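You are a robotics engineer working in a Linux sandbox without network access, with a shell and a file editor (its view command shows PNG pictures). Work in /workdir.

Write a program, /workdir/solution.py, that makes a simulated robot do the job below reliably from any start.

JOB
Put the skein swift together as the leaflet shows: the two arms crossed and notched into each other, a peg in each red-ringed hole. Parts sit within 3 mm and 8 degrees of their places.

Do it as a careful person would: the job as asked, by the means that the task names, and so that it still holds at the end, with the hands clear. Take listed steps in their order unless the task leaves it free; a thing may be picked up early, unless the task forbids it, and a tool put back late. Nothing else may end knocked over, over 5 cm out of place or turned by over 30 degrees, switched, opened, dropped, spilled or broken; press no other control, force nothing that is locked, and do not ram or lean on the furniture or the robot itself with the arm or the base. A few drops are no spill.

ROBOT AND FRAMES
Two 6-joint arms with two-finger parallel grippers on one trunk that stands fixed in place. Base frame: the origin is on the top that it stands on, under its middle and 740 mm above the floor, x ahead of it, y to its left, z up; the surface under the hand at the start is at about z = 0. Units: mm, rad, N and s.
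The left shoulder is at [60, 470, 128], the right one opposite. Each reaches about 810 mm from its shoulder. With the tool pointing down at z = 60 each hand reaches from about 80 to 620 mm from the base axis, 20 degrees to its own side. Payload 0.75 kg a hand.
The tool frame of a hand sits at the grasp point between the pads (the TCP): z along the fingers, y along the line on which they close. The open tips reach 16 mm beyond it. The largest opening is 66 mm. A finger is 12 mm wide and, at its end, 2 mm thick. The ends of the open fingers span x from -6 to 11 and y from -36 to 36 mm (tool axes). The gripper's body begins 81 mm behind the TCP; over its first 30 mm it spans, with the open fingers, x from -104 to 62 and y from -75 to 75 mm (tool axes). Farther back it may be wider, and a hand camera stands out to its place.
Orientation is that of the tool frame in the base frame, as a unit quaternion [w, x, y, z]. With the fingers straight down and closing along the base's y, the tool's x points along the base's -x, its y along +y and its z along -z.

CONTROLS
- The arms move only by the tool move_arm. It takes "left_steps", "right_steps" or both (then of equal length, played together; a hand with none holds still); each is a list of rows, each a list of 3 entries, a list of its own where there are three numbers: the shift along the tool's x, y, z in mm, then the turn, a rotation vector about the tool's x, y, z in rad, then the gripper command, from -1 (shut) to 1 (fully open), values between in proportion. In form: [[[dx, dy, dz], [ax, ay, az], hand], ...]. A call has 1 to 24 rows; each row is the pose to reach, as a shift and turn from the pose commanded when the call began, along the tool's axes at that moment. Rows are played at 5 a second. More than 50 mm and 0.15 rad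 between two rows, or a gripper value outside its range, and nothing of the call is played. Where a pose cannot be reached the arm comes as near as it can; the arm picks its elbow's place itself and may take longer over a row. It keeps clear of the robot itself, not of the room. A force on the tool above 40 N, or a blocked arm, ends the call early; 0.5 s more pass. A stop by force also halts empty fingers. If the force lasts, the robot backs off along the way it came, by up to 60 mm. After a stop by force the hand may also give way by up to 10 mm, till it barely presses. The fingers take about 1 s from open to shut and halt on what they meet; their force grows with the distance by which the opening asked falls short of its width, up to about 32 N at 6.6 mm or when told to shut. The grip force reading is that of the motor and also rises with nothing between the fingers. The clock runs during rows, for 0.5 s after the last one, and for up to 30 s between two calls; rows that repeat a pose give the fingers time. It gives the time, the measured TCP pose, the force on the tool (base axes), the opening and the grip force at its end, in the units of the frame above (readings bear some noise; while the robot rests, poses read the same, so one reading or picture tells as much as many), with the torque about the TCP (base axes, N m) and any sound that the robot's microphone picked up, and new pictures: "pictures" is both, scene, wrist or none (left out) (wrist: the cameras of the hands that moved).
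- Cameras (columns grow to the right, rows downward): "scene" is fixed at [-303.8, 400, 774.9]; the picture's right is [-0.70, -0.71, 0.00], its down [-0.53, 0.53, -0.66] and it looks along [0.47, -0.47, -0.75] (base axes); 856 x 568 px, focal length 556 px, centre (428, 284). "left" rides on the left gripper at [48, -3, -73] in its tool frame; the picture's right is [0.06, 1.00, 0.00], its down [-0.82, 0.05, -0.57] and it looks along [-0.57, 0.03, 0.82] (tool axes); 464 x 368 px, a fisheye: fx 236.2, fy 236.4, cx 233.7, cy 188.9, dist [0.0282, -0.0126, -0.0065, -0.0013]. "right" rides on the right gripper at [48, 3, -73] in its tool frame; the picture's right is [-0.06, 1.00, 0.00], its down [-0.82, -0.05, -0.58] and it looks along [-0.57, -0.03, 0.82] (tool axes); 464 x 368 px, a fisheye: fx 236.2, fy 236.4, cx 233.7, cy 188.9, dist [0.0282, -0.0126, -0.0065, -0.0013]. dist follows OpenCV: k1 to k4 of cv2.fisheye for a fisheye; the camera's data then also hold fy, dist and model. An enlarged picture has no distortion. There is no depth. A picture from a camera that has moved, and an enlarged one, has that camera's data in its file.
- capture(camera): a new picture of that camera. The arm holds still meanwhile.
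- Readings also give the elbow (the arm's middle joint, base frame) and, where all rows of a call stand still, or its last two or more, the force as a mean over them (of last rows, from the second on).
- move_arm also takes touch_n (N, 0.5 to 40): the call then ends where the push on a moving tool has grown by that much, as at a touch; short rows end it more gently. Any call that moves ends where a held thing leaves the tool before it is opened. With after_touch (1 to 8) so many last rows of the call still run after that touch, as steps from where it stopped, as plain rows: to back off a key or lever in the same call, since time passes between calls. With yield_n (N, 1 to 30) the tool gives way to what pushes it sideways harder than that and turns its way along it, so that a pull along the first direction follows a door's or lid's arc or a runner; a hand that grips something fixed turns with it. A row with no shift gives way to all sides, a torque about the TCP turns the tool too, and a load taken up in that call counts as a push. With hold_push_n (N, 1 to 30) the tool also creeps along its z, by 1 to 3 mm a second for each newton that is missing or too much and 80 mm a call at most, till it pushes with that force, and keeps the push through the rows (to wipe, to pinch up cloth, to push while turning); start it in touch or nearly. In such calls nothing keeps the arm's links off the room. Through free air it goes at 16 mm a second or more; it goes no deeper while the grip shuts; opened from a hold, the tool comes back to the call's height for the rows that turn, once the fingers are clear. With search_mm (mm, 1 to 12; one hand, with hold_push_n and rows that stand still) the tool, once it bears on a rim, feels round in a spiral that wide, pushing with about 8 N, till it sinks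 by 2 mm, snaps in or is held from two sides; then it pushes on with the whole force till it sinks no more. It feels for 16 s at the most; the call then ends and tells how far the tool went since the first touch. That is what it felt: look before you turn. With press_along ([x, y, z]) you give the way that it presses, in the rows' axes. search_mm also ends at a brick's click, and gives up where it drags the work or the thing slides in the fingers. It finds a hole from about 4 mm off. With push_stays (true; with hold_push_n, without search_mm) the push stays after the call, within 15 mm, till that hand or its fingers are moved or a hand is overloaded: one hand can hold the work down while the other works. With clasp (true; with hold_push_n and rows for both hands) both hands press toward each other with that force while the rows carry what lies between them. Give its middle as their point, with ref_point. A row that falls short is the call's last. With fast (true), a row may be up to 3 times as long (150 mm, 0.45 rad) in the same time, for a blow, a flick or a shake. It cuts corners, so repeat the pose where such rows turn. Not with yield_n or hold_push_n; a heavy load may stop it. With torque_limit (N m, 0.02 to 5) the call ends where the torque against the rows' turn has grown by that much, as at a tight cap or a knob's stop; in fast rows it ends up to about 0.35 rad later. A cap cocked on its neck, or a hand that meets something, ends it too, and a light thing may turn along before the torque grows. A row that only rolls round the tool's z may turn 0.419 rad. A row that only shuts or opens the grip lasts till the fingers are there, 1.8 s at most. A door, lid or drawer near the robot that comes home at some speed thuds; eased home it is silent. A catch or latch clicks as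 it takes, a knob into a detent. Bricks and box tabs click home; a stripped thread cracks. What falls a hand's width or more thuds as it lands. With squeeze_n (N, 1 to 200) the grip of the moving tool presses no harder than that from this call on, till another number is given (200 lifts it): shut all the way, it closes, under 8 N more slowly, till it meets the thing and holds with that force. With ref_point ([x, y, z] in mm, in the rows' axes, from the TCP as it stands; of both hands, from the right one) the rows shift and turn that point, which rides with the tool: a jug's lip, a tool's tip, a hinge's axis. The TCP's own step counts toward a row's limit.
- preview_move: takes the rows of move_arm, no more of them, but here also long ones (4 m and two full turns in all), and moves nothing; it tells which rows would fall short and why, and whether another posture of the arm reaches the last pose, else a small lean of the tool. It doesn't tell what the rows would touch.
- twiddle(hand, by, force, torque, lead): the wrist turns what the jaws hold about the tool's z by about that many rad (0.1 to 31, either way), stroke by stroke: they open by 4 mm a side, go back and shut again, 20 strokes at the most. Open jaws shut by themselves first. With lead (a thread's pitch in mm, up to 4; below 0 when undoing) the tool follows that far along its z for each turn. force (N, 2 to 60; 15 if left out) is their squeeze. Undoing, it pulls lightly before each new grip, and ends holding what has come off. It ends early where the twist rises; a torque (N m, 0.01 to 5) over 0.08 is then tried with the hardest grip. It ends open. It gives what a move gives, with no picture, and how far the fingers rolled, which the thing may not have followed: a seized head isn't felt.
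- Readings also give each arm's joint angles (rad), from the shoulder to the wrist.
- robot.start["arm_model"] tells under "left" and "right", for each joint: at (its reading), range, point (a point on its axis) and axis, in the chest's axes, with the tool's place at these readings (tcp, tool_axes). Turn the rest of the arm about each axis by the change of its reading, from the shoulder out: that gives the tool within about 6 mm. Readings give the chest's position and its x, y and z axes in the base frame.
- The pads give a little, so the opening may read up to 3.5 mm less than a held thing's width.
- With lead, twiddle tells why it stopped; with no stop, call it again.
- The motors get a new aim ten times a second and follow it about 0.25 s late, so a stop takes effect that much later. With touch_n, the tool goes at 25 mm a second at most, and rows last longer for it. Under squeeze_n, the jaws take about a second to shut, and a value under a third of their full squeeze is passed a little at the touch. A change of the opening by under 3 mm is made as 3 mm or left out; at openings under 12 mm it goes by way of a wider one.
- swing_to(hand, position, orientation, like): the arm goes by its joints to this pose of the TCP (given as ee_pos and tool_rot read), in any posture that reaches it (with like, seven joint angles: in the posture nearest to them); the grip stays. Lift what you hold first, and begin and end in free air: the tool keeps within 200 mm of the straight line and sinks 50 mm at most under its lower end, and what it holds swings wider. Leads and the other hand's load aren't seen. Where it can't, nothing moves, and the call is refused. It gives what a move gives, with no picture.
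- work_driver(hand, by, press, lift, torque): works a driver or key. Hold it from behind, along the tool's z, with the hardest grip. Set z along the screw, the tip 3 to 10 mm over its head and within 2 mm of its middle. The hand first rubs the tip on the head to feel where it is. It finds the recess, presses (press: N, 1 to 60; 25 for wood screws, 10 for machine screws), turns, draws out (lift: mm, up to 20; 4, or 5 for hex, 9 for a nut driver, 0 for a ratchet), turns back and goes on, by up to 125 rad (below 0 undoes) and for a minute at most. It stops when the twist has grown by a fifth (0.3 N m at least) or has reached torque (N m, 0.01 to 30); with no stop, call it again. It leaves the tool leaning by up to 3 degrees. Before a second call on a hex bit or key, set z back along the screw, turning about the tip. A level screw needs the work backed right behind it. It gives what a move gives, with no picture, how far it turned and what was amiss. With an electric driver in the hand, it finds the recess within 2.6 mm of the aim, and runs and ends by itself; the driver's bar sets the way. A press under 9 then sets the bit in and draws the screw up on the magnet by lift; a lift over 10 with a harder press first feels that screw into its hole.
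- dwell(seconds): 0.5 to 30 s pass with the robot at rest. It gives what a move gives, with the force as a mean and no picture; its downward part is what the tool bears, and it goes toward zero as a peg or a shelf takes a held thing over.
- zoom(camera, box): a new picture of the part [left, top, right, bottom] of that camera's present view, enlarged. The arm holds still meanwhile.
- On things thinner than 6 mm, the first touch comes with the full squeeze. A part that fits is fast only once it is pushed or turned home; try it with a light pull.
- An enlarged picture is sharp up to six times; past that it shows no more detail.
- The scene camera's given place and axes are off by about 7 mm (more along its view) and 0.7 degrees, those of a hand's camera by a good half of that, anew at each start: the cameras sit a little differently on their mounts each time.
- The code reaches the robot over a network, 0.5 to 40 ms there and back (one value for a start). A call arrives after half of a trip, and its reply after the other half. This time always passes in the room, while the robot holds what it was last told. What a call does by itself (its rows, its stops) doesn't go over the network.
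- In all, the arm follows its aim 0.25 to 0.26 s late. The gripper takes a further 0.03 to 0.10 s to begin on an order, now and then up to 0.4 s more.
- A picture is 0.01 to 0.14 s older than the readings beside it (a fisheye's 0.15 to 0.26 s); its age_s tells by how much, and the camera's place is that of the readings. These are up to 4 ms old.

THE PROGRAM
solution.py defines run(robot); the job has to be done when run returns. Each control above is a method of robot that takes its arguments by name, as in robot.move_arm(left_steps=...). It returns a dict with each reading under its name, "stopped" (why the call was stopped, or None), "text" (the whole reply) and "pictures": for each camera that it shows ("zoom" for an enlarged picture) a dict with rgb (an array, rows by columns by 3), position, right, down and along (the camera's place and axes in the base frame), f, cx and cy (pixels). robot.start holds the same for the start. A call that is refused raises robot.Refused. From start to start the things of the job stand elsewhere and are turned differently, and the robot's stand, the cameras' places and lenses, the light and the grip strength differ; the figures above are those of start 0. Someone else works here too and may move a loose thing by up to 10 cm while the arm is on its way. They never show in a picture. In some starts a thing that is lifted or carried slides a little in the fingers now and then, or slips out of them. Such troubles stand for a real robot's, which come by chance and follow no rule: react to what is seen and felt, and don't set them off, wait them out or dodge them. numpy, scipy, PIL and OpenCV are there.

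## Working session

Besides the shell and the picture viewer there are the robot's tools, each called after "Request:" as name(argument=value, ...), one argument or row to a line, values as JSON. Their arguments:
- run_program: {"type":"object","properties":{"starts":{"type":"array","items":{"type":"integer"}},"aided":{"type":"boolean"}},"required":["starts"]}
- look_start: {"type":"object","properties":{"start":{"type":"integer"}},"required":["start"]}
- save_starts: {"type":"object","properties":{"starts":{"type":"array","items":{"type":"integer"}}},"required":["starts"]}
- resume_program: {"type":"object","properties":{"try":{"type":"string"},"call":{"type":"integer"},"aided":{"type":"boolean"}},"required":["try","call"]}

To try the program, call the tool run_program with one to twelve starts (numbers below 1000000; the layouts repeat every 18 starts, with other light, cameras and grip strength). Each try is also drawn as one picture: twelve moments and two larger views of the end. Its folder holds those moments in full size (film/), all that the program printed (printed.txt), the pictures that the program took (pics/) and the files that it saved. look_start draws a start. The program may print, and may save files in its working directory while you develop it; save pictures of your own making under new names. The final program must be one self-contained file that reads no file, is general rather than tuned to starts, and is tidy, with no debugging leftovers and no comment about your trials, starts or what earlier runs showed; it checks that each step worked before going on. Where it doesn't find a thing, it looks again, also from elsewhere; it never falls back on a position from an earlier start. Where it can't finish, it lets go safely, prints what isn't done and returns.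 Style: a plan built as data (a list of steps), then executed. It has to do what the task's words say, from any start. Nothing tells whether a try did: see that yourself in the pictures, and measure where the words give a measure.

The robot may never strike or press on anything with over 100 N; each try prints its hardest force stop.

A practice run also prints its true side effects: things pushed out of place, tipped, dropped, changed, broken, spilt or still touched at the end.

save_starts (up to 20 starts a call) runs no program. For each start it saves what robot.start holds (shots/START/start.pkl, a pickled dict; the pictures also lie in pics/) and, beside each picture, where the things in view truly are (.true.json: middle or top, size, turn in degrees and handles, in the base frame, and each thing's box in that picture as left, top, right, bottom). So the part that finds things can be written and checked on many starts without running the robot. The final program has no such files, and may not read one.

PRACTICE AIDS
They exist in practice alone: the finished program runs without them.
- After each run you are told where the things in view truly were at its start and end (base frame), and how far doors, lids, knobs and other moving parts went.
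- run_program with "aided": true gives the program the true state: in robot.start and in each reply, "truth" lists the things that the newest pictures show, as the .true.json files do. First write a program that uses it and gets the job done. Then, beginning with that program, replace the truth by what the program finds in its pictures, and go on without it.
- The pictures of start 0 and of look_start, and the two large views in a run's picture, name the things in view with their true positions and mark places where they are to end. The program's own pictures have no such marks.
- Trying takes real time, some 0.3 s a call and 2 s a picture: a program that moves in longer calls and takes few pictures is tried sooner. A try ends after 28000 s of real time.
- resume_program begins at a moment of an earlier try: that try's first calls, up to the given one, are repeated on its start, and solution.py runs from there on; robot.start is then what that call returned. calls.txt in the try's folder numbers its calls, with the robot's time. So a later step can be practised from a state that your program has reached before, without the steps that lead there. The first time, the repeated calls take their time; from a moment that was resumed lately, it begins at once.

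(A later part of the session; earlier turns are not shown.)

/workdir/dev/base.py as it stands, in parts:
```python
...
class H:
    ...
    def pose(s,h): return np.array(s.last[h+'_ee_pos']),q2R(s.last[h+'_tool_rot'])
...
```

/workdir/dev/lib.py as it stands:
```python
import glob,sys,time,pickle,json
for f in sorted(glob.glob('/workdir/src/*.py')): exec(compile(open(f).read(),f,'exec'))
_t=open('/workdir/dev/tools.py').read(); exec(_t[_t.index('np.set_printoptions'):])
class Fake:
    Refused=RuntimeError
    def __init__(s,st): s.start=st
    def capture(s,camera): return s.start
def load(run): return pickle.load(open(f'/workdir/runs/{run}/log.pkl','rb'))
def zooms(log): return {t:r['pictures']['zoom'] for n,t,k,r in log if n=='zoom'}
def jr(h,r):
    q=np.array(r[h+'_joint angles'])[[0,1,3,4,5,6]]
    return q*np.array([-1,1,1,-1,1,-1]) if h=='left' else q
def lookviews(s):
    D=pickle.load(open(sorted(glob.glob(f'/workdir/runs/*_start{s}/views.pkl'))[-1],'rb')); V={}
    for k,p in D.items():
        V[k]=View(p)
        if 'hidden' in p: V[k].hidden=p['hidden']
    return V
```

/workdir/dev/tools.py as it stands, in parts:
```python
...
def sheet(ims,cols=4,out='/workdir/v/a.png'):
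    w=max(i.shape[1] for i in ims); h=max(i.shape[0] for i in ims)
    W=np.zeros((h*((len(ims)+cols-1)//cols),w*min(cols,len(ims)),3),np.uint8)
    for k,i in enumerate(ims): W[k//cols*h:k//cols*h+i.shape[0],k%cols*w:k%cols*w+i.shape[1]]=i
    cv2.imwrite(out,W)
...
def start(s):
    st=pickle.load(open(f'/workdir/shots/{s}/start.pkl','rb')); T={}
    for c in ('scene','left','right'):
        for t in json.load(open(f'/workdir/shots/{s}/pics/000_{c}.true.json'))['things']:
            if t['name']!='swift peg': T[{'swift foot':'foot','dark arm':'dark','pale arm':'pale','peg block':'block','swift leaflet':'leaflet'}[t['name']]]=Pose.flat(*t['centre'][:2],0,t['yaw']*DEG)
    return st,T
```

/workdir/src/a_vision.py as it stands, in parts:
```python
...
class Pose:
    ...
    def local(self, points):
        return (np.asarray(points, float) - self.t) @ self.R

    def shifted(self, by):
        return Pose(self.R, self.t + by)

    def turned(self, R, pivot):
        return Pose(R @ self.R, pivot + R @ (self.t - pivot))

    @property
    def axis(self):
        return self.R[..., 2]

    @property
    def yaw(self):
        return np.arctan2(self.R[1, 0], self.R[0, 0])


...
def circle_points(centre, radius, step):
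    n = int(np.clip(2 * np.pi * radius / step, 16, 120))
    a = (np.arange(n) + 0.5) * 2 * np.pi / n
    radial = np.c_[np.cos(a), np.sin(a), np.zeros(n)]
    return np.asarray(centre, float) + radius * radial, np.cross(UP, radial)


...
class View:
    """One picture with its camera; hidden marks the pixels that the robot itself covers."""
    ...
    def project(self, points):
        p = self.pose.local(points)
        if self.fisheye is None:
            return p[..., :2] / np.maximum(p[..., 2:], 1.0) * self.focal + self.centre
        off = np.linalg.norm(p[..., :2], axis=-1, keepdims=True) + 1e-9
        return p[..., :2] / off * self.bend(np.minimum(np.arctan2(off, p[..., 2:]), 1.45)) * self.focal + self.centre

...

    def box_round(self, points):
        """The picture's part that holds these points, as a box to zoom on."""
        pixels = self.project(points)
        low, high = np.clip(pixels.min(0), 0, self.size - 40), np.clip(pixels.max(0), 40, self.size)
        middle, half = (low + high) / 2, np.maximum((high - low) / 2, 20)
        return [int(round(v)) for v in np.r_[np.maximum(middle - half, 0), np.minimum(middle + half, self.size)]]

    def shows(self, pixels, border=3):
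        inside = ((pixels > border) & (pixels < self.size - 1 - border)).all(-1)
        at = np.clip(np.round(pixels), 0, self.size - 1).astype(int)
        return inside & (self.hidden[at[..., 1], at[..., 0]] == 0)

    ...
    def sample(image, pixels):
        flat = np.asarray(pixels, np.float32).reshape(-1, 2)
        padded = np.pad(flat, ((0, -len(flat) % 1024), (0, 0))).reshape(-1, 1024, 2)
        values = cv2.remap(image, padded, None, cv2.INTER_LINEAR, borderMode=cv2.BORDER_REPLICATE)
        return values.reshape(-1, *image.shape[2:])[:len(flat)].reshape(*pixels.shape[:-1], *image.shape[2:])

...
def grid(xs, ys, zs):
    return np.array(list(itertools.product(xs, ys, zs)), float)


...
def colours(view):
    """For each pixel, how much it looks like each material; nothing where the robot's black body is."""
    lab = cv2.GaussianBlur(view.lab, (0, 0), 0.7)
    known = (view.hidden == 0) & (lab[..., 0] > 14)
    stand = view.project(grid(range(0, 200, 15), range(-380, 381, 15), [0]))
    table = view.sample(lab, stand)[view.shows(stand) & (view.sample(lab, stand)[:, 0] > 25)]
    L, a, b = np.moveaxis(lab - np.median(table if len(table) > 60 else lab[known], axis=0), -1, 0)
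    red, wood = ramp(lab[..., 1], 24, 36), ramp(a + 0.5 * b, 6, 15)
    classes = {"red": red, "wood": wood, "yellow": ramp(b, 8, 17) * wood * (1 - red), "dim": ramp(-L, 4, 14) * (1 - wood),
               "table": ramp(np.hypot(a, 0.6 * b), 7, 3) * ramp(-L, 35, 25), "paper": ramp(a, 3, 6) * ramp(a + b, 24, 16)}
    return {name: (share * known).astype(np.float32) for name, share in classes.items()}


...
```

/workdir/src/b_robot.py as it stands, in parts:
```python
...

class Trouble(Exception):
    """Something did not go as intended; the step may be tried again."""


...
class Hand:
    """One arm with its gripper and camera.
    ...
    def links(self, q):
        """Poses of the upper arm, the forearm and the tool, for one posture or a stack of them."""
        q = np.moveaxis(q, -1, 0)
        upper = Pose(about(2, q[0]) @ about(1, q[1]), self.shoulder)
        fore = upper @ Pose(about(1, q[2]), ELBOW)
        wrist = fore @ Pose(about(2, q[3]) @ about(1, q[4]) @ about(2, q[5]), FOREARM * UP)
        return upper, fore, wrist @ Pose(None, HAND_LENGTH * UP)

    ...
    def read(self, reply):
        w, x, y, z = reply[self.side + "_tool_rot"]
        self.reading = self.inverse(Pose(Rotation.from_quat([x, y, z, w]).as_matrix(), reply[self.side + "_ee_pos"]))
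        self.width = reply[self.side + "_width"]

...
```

View /workdir/v/a.png

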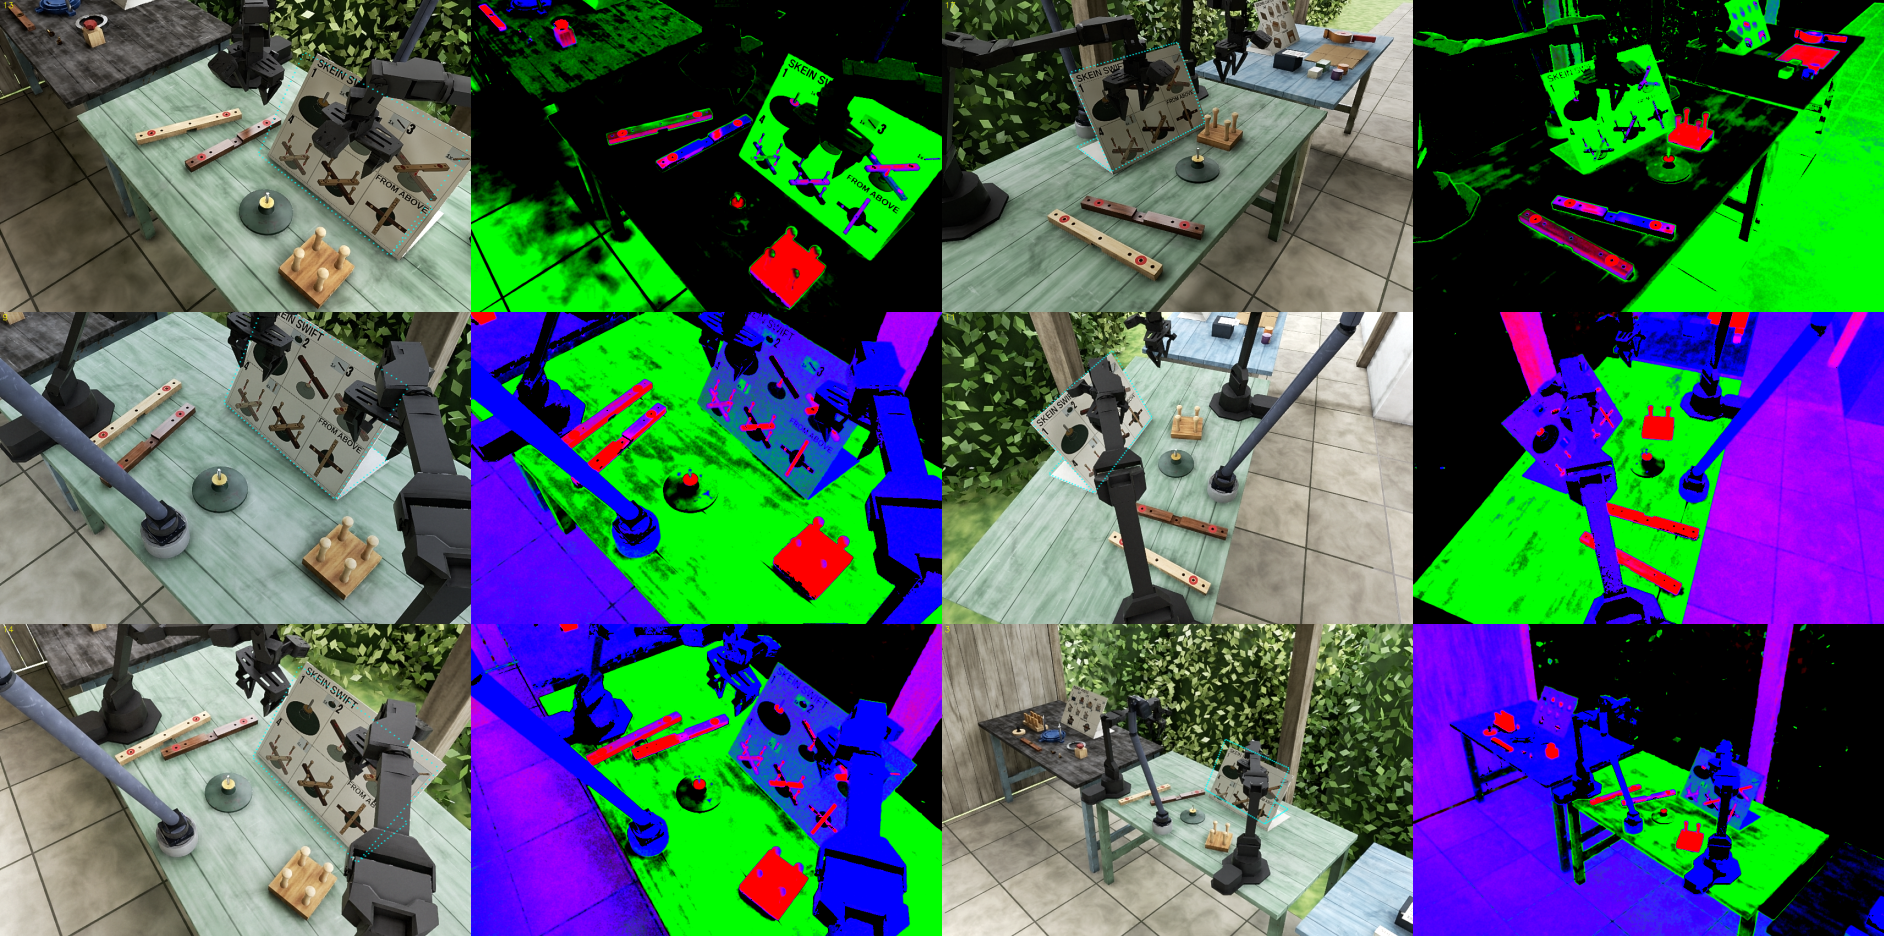

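```bash
cd /workdir && python3 - <<'E'
s=open('src/a_vision.py').read()
s=s.replace('''    stand = view.project(grid(range(0, 200, 15), range(-380, 381, 15), [0]))
    table = view.sample(lab, stand)[view.shows(stand) & (view.sample(lab, stand)[:, 0] > 25)]
    L, a, b = np.moveaxis(lab - np.median(table if len(table) > 60 else lab[known], axis=0), -1, 0)
''','''    ground = view.project(grid(range(-20, 450, 12), range(-420, 421, 12), [0]))
    tones = view.sample(lab, ground)[view.shows(ground)] if view.shows(ground).sum() > 100 else lab[known]
    tones = tones[tones[:, 0] >= np.percentile(tones[:, 0], 20)]
    L, a, b = np.moveaxis(lab - np.median(tones[tones[:, 1] <= np.percentile(tones[:, 1], 55)], axis=0), -1, 0)
''')
s=s.replace('''    def box_round(self''','''    def hide_balls(self, centres, radii):
        depths = self.pose.local(centres)[:, 2]
        for pixel, radius, depth in zip(self.project(centres), radii, depths):
            if depth > radius:
                cv2.circle(self.hidden, (int(pixel[0]), int(pixel[1])), int(self.focal[0] * radius / depth), 1, -1)

    def box_round(self''')
open('src/a_vision.py','w').write(s)
s=open('src/b_robot.py').read()
s=s.replace('''

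class Trouble''','''
# The links as balls (x, y, z, radius) in their own frames; a finger's y is counted from its pad.
UPPER_BALLS = np.array([(0, 0, z, 30) for z in range(90, 290, 35)] + [(5, 0, 295, 38), (55, 0, 300, 48)], float)
FORE_BALLS = np.array([(0, 0, z, 32) for z in range(40, 170, 32)] + [(0, 0, z, 46) for z in (200, 235, 270, 300)], float)
BODY_BALLS = np.array([(0, 0, -165, 42), (5, 0, -125, 44), (48, 0, -73, 16), (-45, 0, -110, 26), (-78, 0, -105, 33)] +
                      [(x, y, -98, 26) for x in (-2, 34) for y in (-50, -17, 17, 50)] + [(10, y, -100, 22) for y in (-80, 80)], float)
FINGER_BALLS = np.array([(3.5, 2, 10, 6.5), (3.5, 4.5, 0, 8.5), (3.5, 8, -13, 13), (3, 13, -32, 20), (2, 17, -58, 25)])


class Trouble''',1)
s=s.replace('''    @property
    def q(self):''','''    def balls(self, q, opening):
        """Centres and radii of balls that cover the arm; those of the fingers come last."""
        fingers = [(FINGER_BALLS + (0, opening / 2, 0, 0)) * (1, side, 1, 1) for side in (1, -1)]
        groups = [UPPER_BALLS, FORE_BALLS, np.vstack([BODY_BALLS, *fingers])]
        centres = [link(group[:, :3]) for link, group in zip(self.links(q), groups)]
        return np.concatenate(centres, -2), np.vstack(groups)[:, 3]

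    @property
    def q(self):''')
open('src/b_robot.py','w').write(s)
E
python3 - <<'E'
exec(open('/workdir/dev/lib.py').read())
ims=[]
for s in (2,16,6,1):
    st,T=start(s); v=View(st['pictures']['scene']); im=np.clip(255*(v.rgb[...,::-1]/255.)**.6,0,255).astype(np.uint8).copy()
    def balls(c,r,col):
        for p,rr,d in zip(v.project(c),r,v.pose.local(c)[:,2]): cv2.circle(im,(int(p[0]),int(p[1])),int(v.focal[0]*rr/d),col,1,cv2.LINE_AA)
    for side in ('left','right'):
        h=Hand(Fake(st),side); balls(*h.balls(h.q,66),(0,255,255))
        for r,z in ((105,0),(105,20),(62,20),(62,90)):
            for p in v.project(circle_points(np.r_[h.shoulder[:2],z],r,10)[0]): cv2.circle(im,(int(p[0]),int(p[1])),1,(0,0,255),-1)
    for r,z in ((48,0),(48,40),(42,100)):
        for p in v.project(circle_points((0,0,z),r,10)[0]): cv2.circle(im,(int(p[0]),int(p[1])),1,(0,0,255),-1)
    z=np.arange(100,700,60.); balls(np.c_[-(z-80)*.42,0*z,z],0*z+22,(255,255,0))
    ims.append(im)
sheet(ims,2)
E
```

```text
(no output)
```

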